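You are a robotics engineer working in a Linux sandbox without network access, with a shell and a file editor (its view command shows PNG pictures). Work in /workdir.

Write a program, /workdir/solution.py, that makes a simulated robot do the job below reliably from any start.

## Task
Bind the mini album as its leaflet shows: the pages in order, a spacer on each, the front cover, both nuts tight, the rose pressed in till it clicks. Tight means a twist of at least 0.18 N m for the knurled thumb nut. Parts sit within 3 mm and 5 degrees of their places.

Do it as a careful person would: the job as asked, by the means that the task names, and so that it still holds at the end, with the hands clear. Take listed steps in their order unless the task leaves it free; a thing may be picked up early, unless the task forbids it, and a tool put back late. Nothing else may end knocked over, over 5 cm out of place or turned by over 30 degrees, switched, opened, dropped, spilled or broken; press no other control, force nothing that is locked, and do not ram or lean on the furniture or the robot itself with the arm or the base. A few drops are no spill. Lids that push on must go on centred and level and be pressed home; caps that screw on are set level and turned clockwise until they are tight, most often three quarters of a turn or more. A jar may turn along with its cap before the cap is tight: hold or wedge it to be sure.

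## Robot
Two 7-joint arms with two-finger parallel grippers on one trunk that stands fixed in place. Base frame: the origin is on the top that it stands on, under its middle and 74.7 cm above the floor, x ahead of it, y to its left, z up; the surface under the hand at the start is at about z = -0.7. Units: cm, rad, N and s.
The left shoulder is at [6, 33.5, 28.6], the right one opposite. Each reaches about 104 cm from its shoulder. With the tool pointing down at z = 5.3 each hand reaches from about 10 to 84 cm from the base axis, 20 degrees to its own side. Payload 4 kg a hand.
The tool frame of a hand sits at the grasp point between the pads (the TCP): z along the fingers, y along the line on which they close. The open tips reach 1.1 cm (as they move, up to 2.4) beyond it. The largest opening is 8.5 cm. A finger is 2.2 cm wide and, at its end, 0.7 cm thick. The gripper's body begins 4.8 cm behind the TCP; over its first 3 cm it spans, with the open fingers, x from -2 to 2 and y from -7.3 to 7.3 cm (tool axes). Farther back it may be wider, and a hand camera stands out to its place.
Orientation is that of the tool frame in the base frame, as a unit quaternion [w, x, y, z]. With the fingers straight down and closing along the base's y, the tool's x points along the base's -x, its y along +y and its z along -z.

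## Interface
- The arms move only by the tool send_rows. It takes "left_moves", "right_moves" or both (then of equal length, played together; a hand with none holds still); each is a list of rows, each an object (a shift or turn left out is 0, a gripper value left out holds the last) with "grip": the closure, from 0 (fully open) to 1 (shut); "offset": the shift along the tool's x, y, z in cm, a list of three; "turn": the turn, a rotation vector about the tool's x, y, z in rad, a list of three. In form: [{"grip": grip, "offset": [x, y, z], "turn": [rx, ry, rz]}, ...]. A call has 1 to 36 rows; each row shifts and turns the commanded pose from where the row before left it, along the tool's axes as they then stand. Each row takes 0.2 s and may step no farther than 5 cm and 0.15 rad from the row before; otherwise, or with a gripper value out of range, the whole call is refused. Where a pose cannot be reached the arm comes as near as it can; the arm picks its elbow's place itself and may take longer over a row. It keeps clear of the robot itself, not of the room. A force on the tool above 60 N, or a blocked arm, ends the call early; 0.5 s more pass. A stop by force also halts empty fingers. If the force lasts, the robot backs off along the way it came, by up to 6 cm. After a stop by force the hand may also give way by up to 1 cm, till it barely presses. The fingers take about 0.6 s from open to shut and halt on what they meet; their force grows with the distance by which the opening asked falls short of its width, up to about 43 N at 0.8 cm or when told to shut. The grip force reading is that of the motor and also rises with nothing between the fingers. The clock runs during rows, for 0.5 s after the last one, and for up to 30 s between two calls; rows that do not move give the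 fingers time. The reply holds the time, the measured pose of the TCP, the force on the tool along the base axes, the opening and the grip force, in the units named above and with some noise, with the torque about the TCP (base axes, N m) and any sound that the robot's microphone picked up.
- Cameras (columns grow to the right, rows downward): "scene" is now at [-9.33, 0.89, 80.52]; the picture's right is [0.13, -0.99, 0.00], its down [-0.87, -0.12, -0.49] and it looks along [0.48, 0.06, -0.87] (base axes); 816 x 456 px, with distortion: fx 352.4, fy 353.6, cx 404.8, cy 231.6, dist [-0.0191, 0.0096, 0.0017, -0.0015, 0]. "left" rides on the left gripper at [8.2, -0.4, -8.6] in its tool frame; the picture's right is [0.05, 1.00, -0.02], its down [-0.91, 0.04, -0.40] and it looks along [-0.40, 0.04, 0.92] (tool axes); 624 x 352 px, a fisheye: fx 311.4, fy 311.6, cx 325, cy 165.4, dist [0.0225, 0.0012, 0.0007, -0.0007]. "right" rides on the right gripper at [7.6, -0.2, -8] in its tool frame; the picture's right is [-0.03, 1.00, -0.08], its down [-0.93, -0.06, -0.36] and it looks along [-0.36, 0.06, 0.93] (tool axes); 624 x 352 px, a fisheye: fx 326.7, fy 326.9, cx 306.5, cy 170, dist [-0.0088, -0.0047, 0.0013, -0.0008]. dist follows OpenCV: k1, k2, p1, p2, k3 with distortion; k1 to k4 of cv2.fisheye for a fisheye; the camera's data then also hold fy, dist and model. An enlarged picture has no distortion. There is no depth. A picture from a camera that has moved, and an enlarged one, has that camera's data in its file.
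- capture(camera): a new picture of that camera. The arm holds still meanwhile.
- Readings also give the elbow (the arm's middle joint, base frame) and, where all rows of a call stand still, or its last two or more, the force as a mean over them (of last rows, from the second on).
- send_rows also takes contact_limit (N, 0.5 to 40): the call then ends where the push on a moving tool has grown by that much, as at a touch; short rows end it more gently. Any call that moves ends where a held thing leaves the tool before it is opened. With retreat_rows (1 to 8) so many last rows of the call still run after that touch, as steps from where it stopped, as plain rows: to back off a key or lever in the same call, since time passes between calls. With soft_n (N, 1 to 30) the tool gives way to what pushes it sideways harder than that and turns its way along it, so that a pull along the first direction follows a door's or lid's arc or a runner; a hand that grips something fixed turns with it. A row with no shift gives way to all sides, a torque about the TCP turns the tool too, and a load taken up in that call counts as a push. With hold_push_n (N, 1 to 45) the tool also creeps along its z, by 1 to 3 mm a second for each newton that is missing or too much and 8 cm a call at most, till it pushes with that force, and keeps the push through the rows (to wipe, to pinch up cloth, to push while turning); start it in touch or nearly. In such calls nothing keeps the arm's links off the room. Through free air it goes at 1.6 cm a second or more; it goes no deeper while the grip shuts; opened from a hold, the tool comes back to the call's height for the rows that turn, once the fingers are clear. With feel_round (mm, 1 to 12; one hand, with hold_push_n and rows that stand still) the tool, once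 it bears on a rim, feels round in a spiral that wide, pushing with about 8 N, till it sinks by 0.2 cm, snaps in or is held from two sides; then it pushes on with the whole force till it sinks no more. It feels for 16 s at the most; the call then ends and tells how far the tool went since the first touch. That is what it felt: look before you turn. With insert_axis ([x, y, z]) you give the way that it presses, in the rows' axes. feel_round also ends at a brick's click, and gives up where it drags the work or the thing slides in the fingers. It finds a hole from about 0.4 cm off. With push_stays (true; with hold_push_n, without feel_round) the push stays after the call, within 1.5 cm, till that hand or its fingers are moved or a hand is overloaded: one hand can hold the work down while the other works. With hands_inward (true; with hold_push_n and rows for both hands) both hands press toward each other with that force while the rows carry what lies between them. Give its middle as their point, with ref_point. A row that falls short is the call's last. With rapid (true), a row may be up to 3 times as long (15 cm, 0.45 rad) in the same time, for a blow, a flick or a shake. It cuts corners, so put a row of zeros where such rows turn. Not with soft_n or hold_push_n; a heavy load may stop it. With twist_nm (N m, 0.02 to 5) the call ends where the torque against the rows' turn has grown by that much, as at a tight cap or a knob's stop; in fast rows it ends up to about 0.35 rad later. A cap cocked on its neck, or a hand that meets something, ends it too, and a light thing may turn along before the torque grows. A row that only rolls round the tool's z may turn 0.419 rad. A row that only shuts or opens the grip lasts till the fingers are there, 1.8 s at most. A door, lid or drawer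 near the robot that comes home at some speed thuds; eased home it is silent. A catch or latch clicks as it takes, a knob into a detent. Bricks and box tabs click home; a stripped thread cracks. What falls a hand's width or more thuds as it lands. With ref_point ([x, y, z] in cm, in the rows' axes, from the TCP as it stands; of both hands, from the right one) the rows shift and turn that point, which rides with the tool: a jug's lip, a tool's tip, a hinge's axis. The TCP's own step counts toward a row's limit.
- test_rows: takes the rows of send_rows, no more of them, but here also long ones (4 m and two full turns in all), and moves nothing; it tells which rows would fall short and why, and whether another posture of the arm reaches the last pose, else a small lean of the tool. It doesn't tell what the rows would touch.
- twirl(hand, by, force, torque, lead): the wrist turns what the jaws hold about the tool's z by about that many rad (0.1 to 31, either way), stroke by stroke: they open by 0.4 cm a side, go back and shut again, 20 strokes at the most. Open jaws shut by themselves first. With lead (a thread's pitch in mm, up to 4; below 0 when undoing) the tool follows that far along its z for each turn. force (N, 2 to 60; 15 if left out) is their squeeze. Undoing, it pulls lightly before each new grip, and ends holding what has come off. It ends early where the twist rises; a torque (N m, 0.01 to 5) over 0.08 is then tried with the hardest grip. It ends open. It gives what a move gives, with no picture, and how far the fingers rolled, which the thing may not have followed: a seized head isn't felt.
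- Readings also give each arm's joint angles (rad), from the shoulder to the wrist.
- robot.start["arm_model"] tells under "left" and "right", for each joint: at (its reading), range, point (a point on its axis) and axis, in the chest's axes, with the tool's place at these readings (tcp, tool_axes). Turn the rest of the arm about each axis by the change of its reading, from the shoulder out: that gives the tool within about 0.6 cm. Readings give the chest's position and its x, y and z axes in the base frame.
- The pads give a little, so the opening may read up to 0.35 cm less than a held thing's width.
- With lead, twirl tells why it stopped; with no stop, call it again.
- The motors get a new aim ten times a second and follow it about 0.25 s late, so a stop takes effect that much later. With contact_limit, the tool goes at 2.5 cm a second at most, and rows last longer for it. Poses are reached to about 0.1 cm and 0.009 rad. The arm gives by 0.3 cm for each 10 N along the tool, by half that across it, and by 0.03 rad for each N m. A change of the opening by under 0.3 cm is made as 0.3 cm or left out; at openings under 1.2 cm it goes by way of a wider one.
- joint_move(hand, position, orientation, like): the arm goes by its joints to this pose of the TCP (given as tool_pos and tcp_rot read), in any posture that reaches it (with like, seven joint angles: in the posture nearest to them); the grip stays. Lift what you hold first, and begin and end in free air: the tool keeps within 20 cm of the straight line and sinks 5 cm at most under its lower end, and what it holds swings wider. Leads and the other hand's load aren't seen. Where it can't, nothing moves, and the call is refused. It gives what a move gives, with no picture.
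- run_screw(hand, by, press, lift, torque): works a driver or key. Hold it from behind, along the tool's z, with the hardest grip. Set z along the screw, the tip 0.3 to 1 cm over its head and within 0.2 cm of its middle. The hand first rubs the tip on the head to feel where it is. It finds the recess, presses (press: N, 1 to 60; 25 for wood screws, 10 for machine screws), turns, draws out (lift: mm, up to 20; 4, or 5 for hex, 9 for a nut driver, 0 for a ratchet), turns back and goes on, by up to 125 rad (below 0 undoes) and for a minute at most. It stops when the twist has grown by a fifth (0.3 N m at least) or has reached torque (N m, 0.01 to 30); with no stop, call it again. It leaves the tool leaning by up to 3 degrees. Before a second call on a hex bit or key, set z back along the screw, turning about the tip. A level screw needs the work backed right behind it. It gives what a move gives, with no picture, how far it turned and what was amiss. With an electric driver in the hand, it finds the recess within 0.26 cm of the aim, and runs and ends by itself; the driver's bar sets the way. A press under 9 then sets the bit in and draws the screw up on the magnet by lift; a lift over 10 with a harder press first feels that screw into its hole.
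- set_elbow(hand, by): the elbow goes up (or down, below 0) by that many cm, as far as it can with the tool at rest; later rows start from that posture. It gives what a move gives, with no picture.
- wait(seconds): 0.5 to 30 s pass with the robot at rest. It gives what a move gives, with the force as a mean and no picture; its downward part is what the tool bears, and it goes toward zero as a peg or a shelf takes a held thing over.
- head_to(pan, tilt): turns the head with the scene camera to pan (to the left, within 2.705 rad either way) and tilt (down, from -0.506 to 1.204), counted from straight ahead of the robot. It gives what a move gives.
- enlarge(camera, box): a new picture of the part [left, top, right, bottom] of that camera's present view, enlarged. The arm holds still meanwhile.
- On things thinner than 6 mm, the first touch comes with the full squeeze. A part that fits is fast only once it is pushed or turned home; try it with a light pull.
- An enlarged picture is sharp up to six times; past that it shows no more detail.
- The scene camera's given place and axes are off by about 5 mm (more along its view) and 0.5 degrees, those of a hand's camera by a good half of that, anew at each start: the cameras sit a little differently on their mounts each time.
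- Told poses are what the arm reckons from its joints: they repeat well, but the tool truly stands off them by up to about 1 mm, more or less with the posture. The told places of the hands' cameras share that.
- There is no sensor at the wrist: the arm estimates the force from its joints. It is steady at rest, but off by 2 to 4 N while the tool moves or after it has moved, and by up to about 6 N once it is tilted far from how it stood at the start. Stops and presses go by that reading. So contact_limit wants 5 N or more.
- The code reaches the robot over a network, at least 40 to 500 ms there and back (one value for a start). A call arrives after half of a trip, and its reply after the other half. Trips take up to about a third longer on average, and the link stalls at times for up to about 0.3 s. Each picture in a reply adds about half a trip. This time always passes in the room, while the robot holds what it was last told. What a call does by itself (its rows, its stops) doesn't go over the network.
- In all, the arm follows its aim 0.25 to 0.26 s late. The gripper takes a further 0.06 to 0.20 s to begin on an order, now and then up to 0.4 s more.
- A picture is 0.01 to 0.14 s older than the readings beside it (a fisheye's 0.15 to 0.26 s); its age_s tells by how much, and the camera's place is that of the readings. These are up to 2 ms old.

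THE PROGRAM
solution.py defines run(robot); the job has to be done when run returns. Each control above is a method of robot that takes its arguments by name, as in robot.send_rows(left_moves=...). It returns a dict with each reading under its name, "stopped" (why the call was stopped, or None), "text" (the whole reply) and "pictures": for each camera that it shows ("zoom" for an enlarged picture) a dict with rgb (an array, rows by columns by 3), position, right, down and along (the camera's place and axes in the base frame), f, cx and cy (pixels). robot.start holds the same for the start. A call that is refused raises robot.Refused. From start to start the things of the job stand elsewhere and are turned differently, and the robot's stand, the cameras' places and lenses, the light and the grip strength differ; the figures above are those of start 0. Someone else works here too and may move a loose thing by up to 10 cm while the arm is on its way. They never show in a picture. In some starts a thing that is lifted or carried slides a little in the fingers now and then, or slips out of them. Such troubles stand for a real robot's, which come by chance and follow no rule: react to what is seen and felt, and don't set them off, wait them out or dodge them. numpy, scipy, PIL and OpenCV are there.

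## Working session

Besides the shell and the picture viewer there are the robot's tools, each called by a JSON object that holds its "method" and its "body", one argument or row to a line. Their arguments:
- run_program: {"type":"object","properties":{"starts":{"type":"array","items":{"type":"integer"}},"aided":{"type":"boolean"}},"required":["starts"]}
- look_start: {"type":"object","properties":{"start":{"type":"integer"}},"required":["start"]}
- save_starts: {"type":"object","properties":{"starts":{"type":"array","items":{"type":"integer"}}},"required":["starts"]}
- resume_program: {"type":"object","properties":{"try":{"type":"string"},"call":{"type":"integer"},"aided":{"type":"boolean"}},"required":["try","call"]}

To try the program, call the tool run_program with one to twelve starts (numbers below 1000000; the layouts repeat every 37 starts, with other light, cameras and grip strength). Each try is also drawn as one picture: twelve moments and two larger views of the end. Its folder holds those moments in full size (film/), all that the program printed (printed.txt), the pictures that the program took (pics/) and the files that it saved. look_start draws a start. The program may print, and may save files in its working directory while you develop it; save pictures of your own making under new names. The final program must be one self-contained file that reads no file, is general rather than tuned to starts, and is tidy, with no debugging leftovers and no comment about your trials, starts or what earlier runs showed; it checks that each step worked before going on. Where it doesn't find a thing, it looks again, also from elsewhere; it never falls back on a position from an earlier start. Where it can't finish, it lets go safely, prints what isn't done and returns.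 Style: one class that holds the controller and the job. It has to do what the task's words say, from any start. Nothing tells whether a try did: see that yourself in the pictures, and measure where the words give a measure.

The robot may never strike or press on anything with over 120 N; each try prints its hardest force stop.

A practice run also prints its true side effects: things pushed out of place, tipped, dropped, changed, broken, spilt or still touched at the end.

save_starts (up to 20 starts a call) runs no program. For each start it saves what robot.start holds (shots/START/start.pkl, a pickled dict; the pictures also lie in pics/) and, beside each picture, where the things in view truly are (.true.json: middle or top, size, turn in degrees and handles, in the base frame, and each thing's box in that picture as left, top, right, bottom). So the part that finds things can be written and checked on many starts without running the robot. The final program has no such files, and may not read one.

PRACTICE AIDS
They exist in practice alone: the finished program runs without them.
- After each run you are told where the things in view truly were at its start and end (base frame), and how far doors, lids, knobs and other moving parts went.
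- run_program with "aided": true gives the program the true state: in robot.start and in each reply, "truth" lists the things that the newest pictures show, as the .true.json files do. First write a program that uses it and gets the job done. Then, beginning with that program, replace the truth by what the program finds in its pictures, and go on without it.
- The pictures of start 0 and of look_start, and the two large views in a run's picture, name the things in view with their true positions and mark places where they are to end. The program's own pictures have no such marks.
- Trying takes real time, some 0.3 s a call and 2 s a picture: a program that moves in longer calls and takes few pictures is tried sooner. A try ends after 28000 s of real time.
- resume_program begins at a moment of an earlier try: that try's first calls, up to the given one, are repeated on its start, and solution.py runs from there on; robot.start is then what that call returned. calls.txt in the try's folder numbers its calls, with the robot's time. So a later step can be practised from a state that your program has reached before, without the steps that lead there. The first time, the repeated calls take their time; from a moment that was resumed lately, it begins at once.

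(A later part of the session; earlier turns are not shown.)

```bash
cd /workdir && ls && wc -l src/*.py dev/*.py && cat src/a_geom.py src/b_arm.py src/c_see.py
```

```text
dev
pics
runs
shots
solution.py
src
start0
   78 src/a_geom.py
   99 src/b_arm.py
   73 src/c_see.py
  131 src/d_draw.py
  162 src/e_find.py
  450 src/f_job.py
   33 dev/base.py
   44 dev/c1.py
   21 dev/c2.py
    8 dev/c3.py
   37 dev/c4.py
   45 dev/c5.py
   27 dev/cam.py
   82 dev/dims.py
   40 dev/e1.py
   18 dev/e2.py
   17 dev/ed.py
    6 dev/f1.py
   24 dev/f2.py
   19 dev/f3.py
   30 dev/f4.py
   17 dev/f5.py
   70 dev/hook.py
   14 dev/k1.py
    7 dev/l1.py
   25 dev/lib.py
   11 dev/m.py
    7 dev/mk.py
   12 dev/mont.py
   21 dev/o.py
   13 dev/show.py
   17 dev/t.py
   15 dev/t2.py
    5 dev/t3.py
   19 dev/t4.py
   47 dev/x1.py
 1744 total
"""Binds the mini album: pages and spacers on the posts, front cover, two nuts, the rose.

Units are cm, rad, N and s. Poses are 4x4 matrices in the robot's base frame.
"""
from itertools import combinations, islice, product
from types import SimpleNamespace

import cv2
import numpy as np
from scipy.optimize import least_squares
from scipy.spatial.distance import cdist
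from scipy.spatial.transform import Rotation

HANDS = ("left", "right")


# ---------------------------------------------------------------- poses

def frame(position=(0, 0, 0), turn=(0, 0, 0)):
    """The pose with this position and this rotation vector."""
    pose = np.eye(4)
    pose[:3, :3] = cv2.Rodrigues(np.array(turn, float))[0]
    pose[:3, 3] = position
    return pose


def yawed(angle):
    return frame(turn=(0, 0, angle))


def raised(pose, height):
    return frame((0, 0, height)) @ pose


def inverse(pose):
    return np.linalg.inv(pose)


def apply(pose, points):
    return np.asarray(points, float) @ pose[:3, :3].T + pose[:3, 3]


def turn_of(pose):
    return Rotation.from_matrix(pose[:3, :3]).as_rotvec()


def yaw_of(pose):
    return np.arctan2(pose[1, 0] - pose[0, 1], pose[0, 0] + pose[1, 1])


def tilt_of(pose):
    return np.arccos(np.clip(pose[2, 2], -1, 1))


def levelled(pose, point=(0, 0, 0)):
    """The pose with its tilt taken out, about a point of its own."""
    return frame(apply(pose, point), (0, 0, yaw_of(pose))) @ frame(-np.array(point))


def length(vectors):
    return np.linalg.norm(vectors, axis=-1)


def apart(a, b):
    return length(a[:3, 3] - b[:3, 3])


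def wrapped(angle):
    return (angle + np.pi) % (2 * np.pi) - np.pi


def hand_pose(tips, side, lean=0.0):
    """The tool pointing down with its fingertips at a point, its camera towards the azimuth
    'side', and leaning away from that side about the line on which the fingers close."""
    return (frame(tips, (0, 0, side)) @ frame(turn=(0, -lean, 0)) @ frame(turn=(np.pi, 0, 0))
            @ frame((0, 0, -FINGERTIP)))


# ---------------------------------------------------------------- the arms

FINGERTIP = 2.38        # how far the nearly shut fingertips reach beyond the TCP
FINGER_HALF_WIDTH = 1.1
FULL_OPENING = 8.5
WRIST = 30.95           # from the wrist joint to the TCP
HAND_BALLS = np.array([[0, 0, -23, 4.8], [0, 0, -15, 5.0], [5, 0, -16, 4.5], [0, 0, -9, 4.3],
                       [8, 0, -9, 3.3], [0, 0, -5.5, 2.3], [0, 3.5, -4.5, 2.8], [0, -3.5, -4.5, 2.8]])
BALL_RADII = np.concatenate([[6.0, 6.0, 6.5, 5.5, 5.0, 5.5], HAND_BALLS[:, 3]])
TRUNK_BALLS = np.array([[-2, 0, z, 7.0] for z in range(5, 90, 10)])


def arm_chain(model, chest):
    """The arm's joints as screws in the base frame."""
    axes = np.array(model["axis"]) @ chest[:3, :3].T
    axes /= length(axes)[:, None]
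    cross = np.array([np.cross(np.eye(3), axis) for axis in axes])
    tool = frame(model["tcp"])
    tool[:3, :3] = np.array(model["tool_axes"]).T
    return SimpleNamespace(at=np.array(model["at"]), range=np.array(model["range"]), cross=cross,
                           points=apply(chest, model["point"]), tool=chest @ tool,
                           sense=np.sign(axes[0, 2]))


def forward(chain, joints):
    """For rows of joint angles: the tool's poses and the middles of the balls that cover the arm."""
    angles = np.atleast_2d(joints) - chain.at
    moved = np.tile(np.eye(4), (len(angles), 1, 1))
    points = []
    for point, cross, angle in zip(chain.points, chain.cross, angles.T[:, :, None, None]):
        points.append(moved[:, :3, :3] @ point + moved[:, :3, 3])
        step = np.tile(np.eye(4), (len(angles), 1, 1))
        step[:, :3, :3] += np.sin(angle) * cross + (1 - np.cos(angle)) * (cross @ cross)
        step[:, :3, 3] = point - step[:, :3, :3] @ point
        moved = moved @ step
    tools = moved @ chain.tool
    shoulder, elbow, wrist = points[1], points[3], points[5]
    links = ([shoulder + share * (elbow - shoulder) for share in (0.5, 0.75, 1)]
             + [elbow + share * (wrist - elbow) for share in (0.35, 0.7, 1)])
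    hand = HAND_BALLS[:, :3] @ tools[:, :3, :3].transpose(0, 2, 1) + tools[:, None, :3, 3]
    return tools, np.concatenate([np.stack(links, 1), hand], 1)


def joint_room(chain, joints):
    return np.minimum(joints - chain.range[:, 0], chain.range[:, 1] - joints)


def first_guesses(chain, pose):
    """Two rough elbow-up postures for a pose, with the last joint wound either way."""
    shoulder, elbow, wrist = chain.points[[1, 3, 5]]
    upper, fore = length(elbow - shoulder), length(wrist - elbow)
    reach = pose[:3, 3] - WRIST * pose[:3, 2] - shoulder
    span = np.clip(length(reach), 25, upper + fore - 1)
    azimuth = np.arctan2(reach[1], reach[0])
    bend = np.arccos((span ** 2 - upper ** 2 - fore ** 2) / (2 * upper * fore))
    stoop = (np.arctan2(length(reach[:2]), reach[2])
             - np.arctan2(fore * np.sin(bend), upper + fore * np.cos(bend)))
    pitch = np.arctan2(pose[:2, 2] @ [np.cos(azimuth), np.sin(azimuth)], pose[2, 2]) % (2 * np.pi)
    roll = chain.sense * wrapped(np.arctan2(pose[1, 0], pose[0, 0]) - azimuth)
    guesses = []
    for wound in (roll, roll - np.copysign(2 * np.pi, roll)):
        last = np.clip(wound, -2.7, 2.7)
        spill = np.clip(wound - last, -0.8, 0.8)
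        guesses.append([chain.sense * azimuth - spill, stoop, -spill, bend, spill / 2,
                        pitch - stoop - bend, last])
    return guesses


def solve_postures(chain, poses, seeds, clearance, rounds=30):
    """Joint angles for each pose that keep off the joints' ends and the surroundings.

    Gives the angles and how strained each posture is: infinite where it can't be taken."""
    poses, seeds = np.array(poses), np.array(seeds, float)
    wanted_room = np.array([0.4, 0.3, 0.4, 0.05, 0.4, 0.15, 0.4])
    nudges = np.vstack([np.zeros(7), 1e-4 * np.eye(7)])

    def misfit(joints, targets):
        tools, balls = forward(chain, joints)
        turn = 0.5 * np.cross(tools[:, :3, :3], targets[:, :3, :3], axis=1).sum(2)
        gaps = clearance(balls)
        return np.hstack([10 * (tools[:, :3, 3] - targets[:, :3, 3]), 300 * turn,
                          8 * np.maximum(0, wanted_room - joint_room(chain, joints)),
                          0.6 * np.maximum(0, 4 - gaps), 0.5 * joints[:, [2, 4]]]), tools, gaps

    joints = seeds.copy()
    for _ in range(rounds):
        errors = misfit((joints[:, None] + nudges).reshape(-1, 7), np.repeat(poses, 8, 0))[0]
        errors = errors.reshape(len(joints), 8, -1)
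        slopes = (errors[:, 1:] - errors[:, :1]) / 1e-4
        step = np.linalg.solve(slopes @ slopes.transpose(0, 2, 1) + 4 * np.eye(7),
                               slopes @ errors[:, 0, :, None])[..., 0]
        joints -= step / np.maximum(1, np.abs(step).max(1, keepdims=True) / 0.3)
    errors, tools, gaps = misfit(joints, poses)
    sound = ((np.abs(tools - poses)[:, :3, 3].max(1) < 0.15)
             & (np.abs(tools - poses)[:, :3, :3].max((1, 2)) < 0.02)
             & (joint_room(chain, joints).min(1) > 0.03) & (gaps.min(1) > 0.5))
    return joints, np.where(sound, (errors[:, 6:] ** 2).sum(1), np.inf)


# ---------------------------------------------------------------- pictures

def view_of(picture, correction=np.eye(4), white=np.ones(3)):
    """A picture with its camera's pose; 'correction' is the camera's true seat in its told one,
    'white' the tint in which it shows white paper."""
    pose = frame(picture["position"])
    pose[:3, :3] = np.array([picture["right"], picture["down"], picture["along"]]).T
    return SimpleNamespace(rgb=picture["rgb"].astype(np.float32), told=pose, pose=pose @ correction,
                           focal=np.array([picture["f"], picture.get("fy", picture["f"])]),
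                           centre=np.array([picture["cx"], picture["cy"]]),
                           model=picture.get("model"), dist=picture.get("dist"), white=white)


def project(view, points):
    x, y, z = np.moveaxis(apply(inverse(view.pose), points), -1, 0)
    if view.model == "fisheye":
        radius = np.hypot(x, y) + 1e-9
        angle = np.arctan2(radius, z)
        gain = angle * np.polyval([*view.dist[::-1], 1], angle ** 2) / radius
        u, v = x * gain, y * gain
    else:
        u, v = x / np.maximum(z, 0.1), y / np.maximum(z, 0.1)
    if view.model == "radial":
        k1, k2, p1, p2, k3 = view.dist
        r2 = np.minimum(u * u + v * v, 4)
        gain = np.polyval([k3, k2, k1, 1], r2)
        u, v = (u * gain + 2 * p1 * u * v + p2 * (r2 + 2 * u * u),
                v * gain + 2 * p2 * u * v + p1 * (r2 + 2 * v * v))
    return np.stack([u, v], -1) * view.focal + view.centre


def in_picture(view, pixels):
    return ((pixels > 2) & (pixels < np.array(view.rgb.shape[1::-1]) - 3)).all(-1)


def sample(image, pixels):
    """The colours at a two-dimensional array of pixel places."""
    pixels = np.clip(pixels, -1e4, 1e4).astype(np.float32)
    return cv2.remap(image, pixels, None, cv2.INTER_LINEAR, borderMode=cv2.BORDER_REPLICATE)


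def flattened(view, plane, half, cell):
    """The xy plane of a pose as seen square on; rows run along its x, columns along its y."""
    counts = np.ceil(np.broadcast_to(half, 2) / cell).astype(int)
    grid = np.mgrid[-counts[0]:counts[0] + 1, -counts[1]:counts[1] + 1, :1][..., 0] * cell
    pixels_a_cell = cell * view.focal[0] / apart(view.pose, plane)
    smooth = cv2.GaussianBlur(view.rgb, (0, 0), max(0.5, 0.4 * pixels_a_cell))
    return sample(smooth, project(view, apply(plane, np.moveaxis(grid, 0, -1))))


def find_edges(view, pose, edges, span):
    """Looks across each drawn edge, 'span' cm either way, for the picture's own edge.

    Gives its pixel, the direction across it, and its strength (0 where there is none)."""
    points = apply(pose, edges[:, :3])
    pixels = project(view, points)
    along = project(view, apply(pose, edges[:, :3] + 0.01 * edges[:, 3:6])) - pixels
    across = along[:, ::-1] * [1, -1] / (length(along)[:, None] + 1e-12)
    reach = max(2.5, span * view.focal[0] / np.median(length(points - view.pose[:3, 3])))
    offsets = np.arange(-np.ceil(reach) - 1.5, np.ceil(reach) + 1.6, 0.5)
    profiles = sample(cv2.GaussianBlur(view.rgb, (0, 0), 0.8),
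                      pixels[:, None] + offsets[:, None] * across[:, None])
    slopes = (profiles[:, 2:] - profiles[:, :-2]) / (profiles.mean((1, 2), keepdims=True) + 30)
    offsets = offsets[1:-1]
    strength = length(slopes) * (slopes.sum(2) * edges[:, 6:] >= 0)
    before, here, after = strength[:, :-2], strength[:, 1:-1], strength[:, 2:]
    peaks = (here >= before) & (here > after) & (here > 0.025)
    best = np.argmax(peaks * np.sqrt(here) * np.exp(-(offsets[1:-1] / reach) ** 2), 1)
    before, here, after, peak = (a[np.arange(len(best)), best] for a in (before, here, after, peaks))
    offset = offsets[best + 1] + peak * 0.25 * (after - before) / (np.abs(2 * here - before - after) + 1e-9)
    return pixels + offset[:, None] * across, across, here * peak * in_picture(view, pixels)
```

```bash
cd /workdir && cat src/d_draw.py src/e_find.py
```

```text
# ---------------------------------------------------------------- drawings of the parts
# An edge point is a row of: its place, the edge's direction, and on which side the surface is
# brighter when seen from above (1: to the left, -1: to the right, 0: either).

def line(start, end, bright=0, step=0.3):
    start, end = np.array(start, float), np.array(end, float)
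    count = max(2, int(length(end - start) / step + 0.43))
    points = start + (np.arange(count)[:, None] + 0.5) / count * (end - start)
    return np.hstack([points, np.tile([*(end - start) / length(end - start), bright], (count, 1))])


def ring(middle, radius, count, bright=0):
    angles = np.linspace(0, 2 * np.pi, count, endpoint=False)
    outward = np.stack([np.cos(angles), np.sin(angles), 0 * angles], 1)
    return np.hstack([middle + radius * outward, np.cross([0, 0, 1], outward), np.full((count, 1), bright)])


def oblong(x0, x1, y0, y1, z, bright=0, corner=0.1):
    return np.vstack([line((x0 + corner, y0, z), (x1 - corner, y0, z), bright),
                      line((x1, y0 + corner, z), (x1, y1 - corner, z), bright),
                      line((x1 - corner, y1, z), (x0 + corner, y1, z), bright),
                      line((x0, y1 - corner, z), (x0, y0 + corner, z), bright)])


def facing(edges, eye):
    """Which points of an outline lie on a wall that is turned towards the eye."""
    return (np.cross(edges[:, 3:6], [0, 0, 1]) * (eye - edges[:, :3])).sum(1) > 0


def flanks(middle, radius, z0, z1, eye, step):
    """The two upright outlines of a standing cylinder."""
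    towards = eye[:2] - middle[:2]
    half = np.arccos(radius / max(length(towards), radius))
    angles = np.arctan2(towards[1], towards[0]) + np.array([half, -half])
    feet = middle[:2] + radius * np.stack([np.cos(angles), np.sin(angles)], 1)
    return np.vstack([line((*foot, z0), (*foot, z1), step=step) for foot in feet])


def not_behind(edges, middle, radius, top, eye):
    """The edge points that a standing cylinder doesn't hide."""
    rays = eye - edges[:, :3]
    shares = np.clip((top - edges[:, 2]) / rays[:, 2], 0, 1)
    nearest = ((middle[:2] - edges[:, :2]) * rays[:, :2]).sum(1) / (length(rays[:, :2]) ** 2 + 1e-9)
    passing = edges[:, :2] + np.clip(nearest, 0, shares)[:, None] * rays[:, :2]
    return edges[length(passing - middle[:2]) > radius]


# The drawings have their origin on the part's top face, midway between the holes; x runs along
# the spine and y from the fore edge to the spine. One measured scale applies to all of them.
HOLES = np.array([[-3.234, 0, 0], [3.234, 0, 0]])
POST_HEIGHT = 6.32
ORNAMENT = np.array([-0.28, -5.55, 0])
BEZEL = np.array([-0.74, -6.48, 0])
BEZEL_HEIGHT = 0.82


def draw_card(half_spine, fore_edge, back_edge, eye):
    outline = oblong(-half_spine, half_spine, fore_edge, back_edge, 0)
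    holes = np.vstack([ring(hole, 0.345, 16) for hole in HOLES])
    return np.vstack([outline[~facing(outline, eye)], holes[facing(holes, eye)]])


def draw_page(eye):
    printed = [oblong(2.636, 4.176, -10.779, -2.218, 0, 1, 0.35), oblong(-4.009, 2.161, -10.777, -6.479, 0, 1),
               *(ring((-3.424, -2.651 - 0.832 * i, 0), 0.235, 8, 1) for i in range(4))]
    return not_behind(np.vstack([draw_card(4.885, -11.456, 1.101, eye), *printed]), ORNAMENT, 1.8, 0.8, eye)


def draw_cover(eye):
    border = [oblong(-4.46, 4.445, -10.955, -2.035, 0, 1, 0.4), oblong(-4.38, 4.365, -10.875, -2.115, 0, -1, 0.4)]
    rims = [ring(BEZEL + (0, 0, BEZEL_HEIGHT), radius, 30) for radius in (1.523, 1.847)]
    return np.vstack([draw_card(5.162, -11.715, 1.369, eye), *border, *rims])


def draw_spacer(eye):
    return np.vstack([oblong(-4.887, 4.887, -1.011, 1.011, 0), *(ring(hole, 0.347, 16, -1) for hole in HOLES)])


def draw_nut(eye):
    foot = ring((0, 0, -0.8), 1.24, 32)
    return np.vstack([ring((0, 0, 0), 1.2, 48), ring((0, 0, 0), 0.308, 24, -1), foot[facing(foot, eye)]])


def draw_rose(eye):
    foot, petals = ring((0, 0, -1.38), 1.48, 60), ring((0, 0, 0), 1.43, 60)
    return np.vstack([foot[facing(foot, eye)], petals[~facing(petals, eye)],
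                      flanks(np.zeros(2), 1.48, -1.38, -0.15, eye, 0.15)])


def draw_posts(eye):
    return np.vstack([edges for hole in HOLES
                      for edges in (ring(hole + (0, 0, POST_HEIGHT), 0.185, 16, 1),
                                    flanks(hole, 0.275, POST_HEIGHT - 1.1, POST_HEIGHT - 0.25, eye, 0.1))])


def draw_back(eye):
    dots = [ring((-3.164 + 1.251 * row, -10.453 + 1.251 * (column + row % 2 / 2), 0), 0.302, 8, -1)
            for row in range(6) for column in range(8 - row % 2)]
    paper = np.vstack([oblong(-4.64, 4.64, -11.214, -1.198, 0, 1), *dots])
    for hole in HOLES:
        paper = not_behind(paper, hole, 0.4, POST_HEIGHT, eye)
    return np.vstack([paper, draw_posts(eye), oblong(-5.162, 5.162, -11.715, 1.369, 0)])


def part_kind(draw, middle, half, thickness=0.0, grip=(0, 0, 0), width=0.0, symmetry=1, swatches=()):
    """'half' spans its top face about 'middle'; the fingertips go to 'grip', where it is 'width'
    wide; 'symmetry' is how many turns look alike (0: all); its colour shows at 'swatches'."""
    return SimpleNamespace(draw=draw, middle=np.array(middle, float), half=np.array(half), thickness=thickness,
                           grip=np.array(grip, float), width=width, symmetry=symmetry,
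                           swatches=np.array([(x, y, 0) for x, y, *_ in swatches]))


SPINE_STRIP = [(x, y) for x in np.linspace(-2.2, 2.2, 5) for y in (0.3, -0.5, -1.3)]
PAGE = part_kind(draw_page, (0, -5.18, 0), (4.89, 6.28), 0.2, ORNAMENT + (0, 0, 0.13), 3.1, 1, SPINE_STRIP)
COVER = part_kind(draw_cover, (0, -5.18, 0), (5.16, 6.54), 0.32, BEZEL + (0, 0, 0.13), 3.7, 1, SPINE_STRIP)
SPACER = part_kind(draw_spacer, (0, 0, 0), (4.89, 1.01), 0.8, (0, 0, -0.64), 2.02, 2,
                   [(x, y) for x in (-4.2, -2.2, -1.6, 1.6, 2.2, 4.2) for y in (-0.4, 0.4)])
NUT = part_kind(draw_nut, (0, 0, 0), (1.24, 1.24), 1.11, (0, 0, -0.8), 2.4, 0, ring((0, 0, 0), 0.75, 10))
ROSE = part_kind(draw_rose, (0, 0, 0), (1.48, 1.48), 1.38, (0, 0, -0.55), 2.96, 0, ring((0, 0, 0), 0.9, 10))
BACK = part_kind(draw_back, (0, -5.18, 0), (5.16, 6.54), 0.3, swatches=SPINE_STRIP[::3] + SPINE_STRIP[1::3])
POSTS = part_kind(draw_posts, (0, 0, POST_HEIGHT), (3.6, 0.4))

# Each thing's kind and its tint in white light.
THINGS = {"red page": (PAGE, (1, 0.28, 0.34)), "orange page": (PAGE, (1, 0.56, 0.3)),
          "green page": (PAGE, (0.62, 1, 0.48)), "blue page": (PAGE, (0.32, 0.58, 1)),
          "purple page": (PAGE, (0.72, 0.46, 1)), "front cover": (COVER, (0.42, 0.95, 0.97)),
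          "back cover": (BACK, (0.42, 0.95, 0.97)), "spacer": (SPACER, (1, 0.82, 0.62)),
          "nut": (NUT, (1, 0.74, 0.3)), "rose": (ROSE, (1, 0.55, 0.74))}
PAGES = [name for name, (kind, _) in THINGS.items() if kind is PAGE]


# ---------------------------------------------------------------- finding parts

SURE = 0.74             # the share of a drawing that has to show in a picture


def visible_edges(view, kind, pose, scale, hidden=None):
    edges = kind.draw(apply(inverse(pose), view.pose[:3, 3]) / scale)
    edges[:, :3] *= scale
    return edges if hidden is None else edges[~hidden(apply(pose, edges[:, :3]))]


def tinted_like(name, colours):
    """Which colours are near that thing's tint, and nearer than to grey or to others of its kind."""
    kind, tint = THINGS[name]
    rivals = [other for other_kind, other in THINGS.values() if other_kind is kind] + [(1, 1, 1)]
    tints = colours / (colours.max(-1, keepdims=True) + 1e-6)
    return length(tints - tint) <= np.minimum(0.35, length(tints[..., None, :] - rivals).min(-1))


def has_colour(view, name, pose, scale):
    pixels = project(view, apply(pose, scale * THINGS[name][0].swatches))
    return np.mean(tinted_like(name, sample(view.rgb, pixels[None])[0] / view.white) & in_picture(view, pixels)) > 0.45


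def match(view, kind, guess, scale, reach, swing):
    """Poses in the guess's plane, within 'reach' and 'swing' of it, at which the drawing lies
    on edges of the picture; the likeliest first."""
    cell = 0.08 if kind.symmetry == 0 else 0.14
    plane = guess @ frame(scale * kind.middle)
    margin = scale * length(kind.half) + 1
    flat = np.log(flattened(view, plane, np.add(reach, margin), cell) + 30)
    slopes = cv2.Sobel(flat, -1, 0, 1, scale=1 / 8) + 1j * cv2.Sobel(flat, -1, 1, 0, scale=1 / 8)
    field = (slopes ** 2).sum(2) / ((np.abs(slopes) ** 2).sum(2) + 0.08 ** 2)
    field = cv2.GaussianBlur(np.dstack([field.real, field.imag]), (0, 0), 1.0)
    size = int(margin / cell)
    step = 0.3 / length(kind.half)
    swing = min(swing, np.pi / kind.symmetry) if kind.symmetry else 0
    eye = apply(inverse(plane), view.pose[:3, 3])
    best = best_yaw = -1
    for yaw in step * np.arange(-round(swing / step), round(swing / step) + 1):
        local = yawed(yaw) @ frame(-scale * kind.middle)
        edges = visible_edges(view, kind, plane @ local, scale)
        ends = apply(local, np.stack([edges[:, :3], edges[:, :3] + 0.01 * edges[:, 3:6]]))
        ends = eye[:2] + (ends[..., :2] - eye[:2]) * eye[2] / (eye[2] - ends[..., 2:])
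        double = 2 * np.arctan2(*(ends[1] - ends[0]).T[::-1])
        cells = np.clip(np.round(ends[0] / cell).astype(int), -size, size) + size
        stencil = np.zeros((2 * size + 1, 2 * size + 1, 2), np.float32)
        np.add.at(stencil, tuple(cells.T), -np.stack([np.cos(double), np.sin(double)], 1) / len(edges))
        score = cv2.matchTemplate(field, stencil, cv2.TM_CCORR)
        best_yaw = np.where(score > best, yaw, best_yaw)
        best = np.maximum(score, best)
    peaks = np.argwhere((best == cv2.dilate(best, np.ones((11, 11)))) & (best > 0.15))
    for peak in sorted(peaks, key=lambda place: -best[tuple(place)]):
        shift = (peak - (np.array(best.shape) - 1) / 2) * cell
        yield plane @ frame((*shift, 0), (0, 0, best_yaw[tuple(peak)])) @ frame(-scale * kind.middle)


def fit(view, kind, pose, scale, play, spans=(0.3, 0.2, 0.1, 0.05), hidden=None):
    """Moves the drawing onto the picture's edges. 'play' is how far it may be off: sideways, in
    height, in tilt and in yaw. Gives the pose and the share of the drawing that was found."""
    weights = 1 / np.array(play)[[0, 0, 1, 2, 2, 3]]
    middle = scale * kind.middle

    def moved(change):
        return pose @ frame(middle + change[:3], change[3:]) @ frame(-middle)

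    def misses(change):
        return ((project(view, apply(moved(change), edges[:, :3])) - pixels) * across).sum(1)

    def cost(change):
        ratio = misses(change) * (strength > 0) / slack
        return np.concatenate([np.sign(ratio) * np.sqrt(np.log1p(ratio ** 2)), weights * change])

    change = np.zeros(6)
    for span in spans:
        edges = visible_edges(view, kind, moved(change), scale, hidden)
        if len(edges) < 12:
            return pose, 0.0
        pixels, across, strength = find_edges(view, moved(change), edges, span)
        slack = max(0.6, 0.3 * span * view.focal[0] / apart(view.pose, pose @ frame(middle)))
        change = least_squares(cost, change, method="lm", max_nfev=150).x
    return moved(change), np.mean((strength > 0) & (np.abs(misses(change)) < 1.5 * slack))


def find(view, name, guess, scale, reach, swing, play, hidden=None, most=1):
    """Where the picture shows things of that name near the guess; the surest first."""
    kind = THINGS[name][0]
    likely = (pose for pose in match(view, kind, guess, scale, reach, swing) if has_colour(view, name, pose, scale))
    fits = [fit(view, kind, pose, scale, play, hidden=hidden) for pose in islice(likely, 2 * most + 1)]
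    found = []
    for pose, share in sorted(fits, key=lambda pair: -pair[1]):
        if share >= SURE and all(apart(pose, other) > 1.8 for other in found):
            found.append(pose)
    return found[:most]


def behind_fingers(view, tool, opening):
    """A test of which points the gripper hides from its own camera."""
    eye = apply(inverse(tool), view.pose[:3, 3])

    def hidden(points):
        points = apply(inverse(tool), points)
        covered = np.zeros(len(points), bool)
        for x in (-1.25, 0, 1.25):
            share = (eye[0] - x) / np.maximum(eye[0] - points[:, 0], 1e-3)
            _, y, z = (eye + share[:, None] * (points - eye)).T
            up, out = FINGERTIP - z, np.abs(y) - opening / 2
            covered |= (share < 1.02) & (up > -0.1) & (out > -0.1) & (out < 1.1 + 0.2 * up ** 2)
        return covered | ~in_picture(view, project(view, apply(tool, points)))

    return hidden


def paper_white(view, album, scale):
    paper = flattened(view, album @ frame((0, -6.2 * scale, 0)), 3.5, 0.1)
    return np.percentile(paper.reshape(-1, 3), 70, axis=0)


def calibration(sightings, scale):
    """From each hand's views of the back cover and its pose in each: how the hand's camera truly
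    sits, where the album is for that hand, and the album's scale."""
    marks = np.array([(x, y, 0) for x in (-4.6, 4.6) for y in (-11.2, -6, -1.2)] + [(0, 0, POST_HEIGHT)])
    seen = [[project(view, apply(pose, scale * marks)) for view, pose in sightings[hand]] for hand in HANDS]

    def unpacked(values):
        rows = dict(zip(HANDS, values[1:].reshape(2, 4, 3)))
        return ({hand: frame(*rows[hand][:2]) for hand in HANDS},
                {hand: sightings[hand][0][1] @ frame(*rows[hand][2:]) for hand in HANDS}, scale + values[0])

    def misses(values):
        corrections, albums, new_scale = unpacked(values)
        errors = [0.02 * values[1:].reshape(2, 4, 3)[:, 0].ravel()]
        for hand, pixels in zip(HANDS, seen):
            for (view, _), wanted in zip(sightings[hand], pixels):
                pose = view.pose @ inverse(view.told @ corrections[hand]) @ albums[hand]
                errors.append((project(view, apply(pose, new_scale * marks)) - wanted).ravel() * 20 / view.focal[0])
        return np.concatenate(errors)

    return unpacked(least_squares(misses, np.zeros(25), loss="soft_l1", f_scale=0.05).x)


def page_order(view, sheet):
    """The pages in the order in which a leaflet in that plane adds them; None if it shows no such steps.

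    The leaflet draws each page in full colour in the step that adds it, and pale from then on."""
    cell = 0.15
    flat = flattened(view, sheet, (12, 28), cell)
    colours = (flat + 1) / (cv2.blur(cv2.dilate(flat, np.ones((31, 31))), (31, 31)) + 1)
    tints = colours / colours.max(-1, keepdims=True)
    places = {}
    for name in PAGES:
        likeness = (1 - tints.min(-1)) ** 2 * np.exp(-(length(tints - THINGS[name][1]) / 0.3) ** 2)
        likeness = cv2.GaussianBlur(likeness * tinted_like(name, colours), (0, 0), 1.2 / cell)
        if likeness.max() < 0.02:
            return None
        places[name] = cell * np.array(np.unravel_index(likeness.argmax(), likeness.shape))
    if min(length(a - b) for a, b in combinations(places.values(), 2)) < 5:
        return None
    top = max(up for up, _ in places.values())
    return sorted(PAGES, key=lambda name: (round((top - places[name][0]) / 8.5), -places[name][1]))
```

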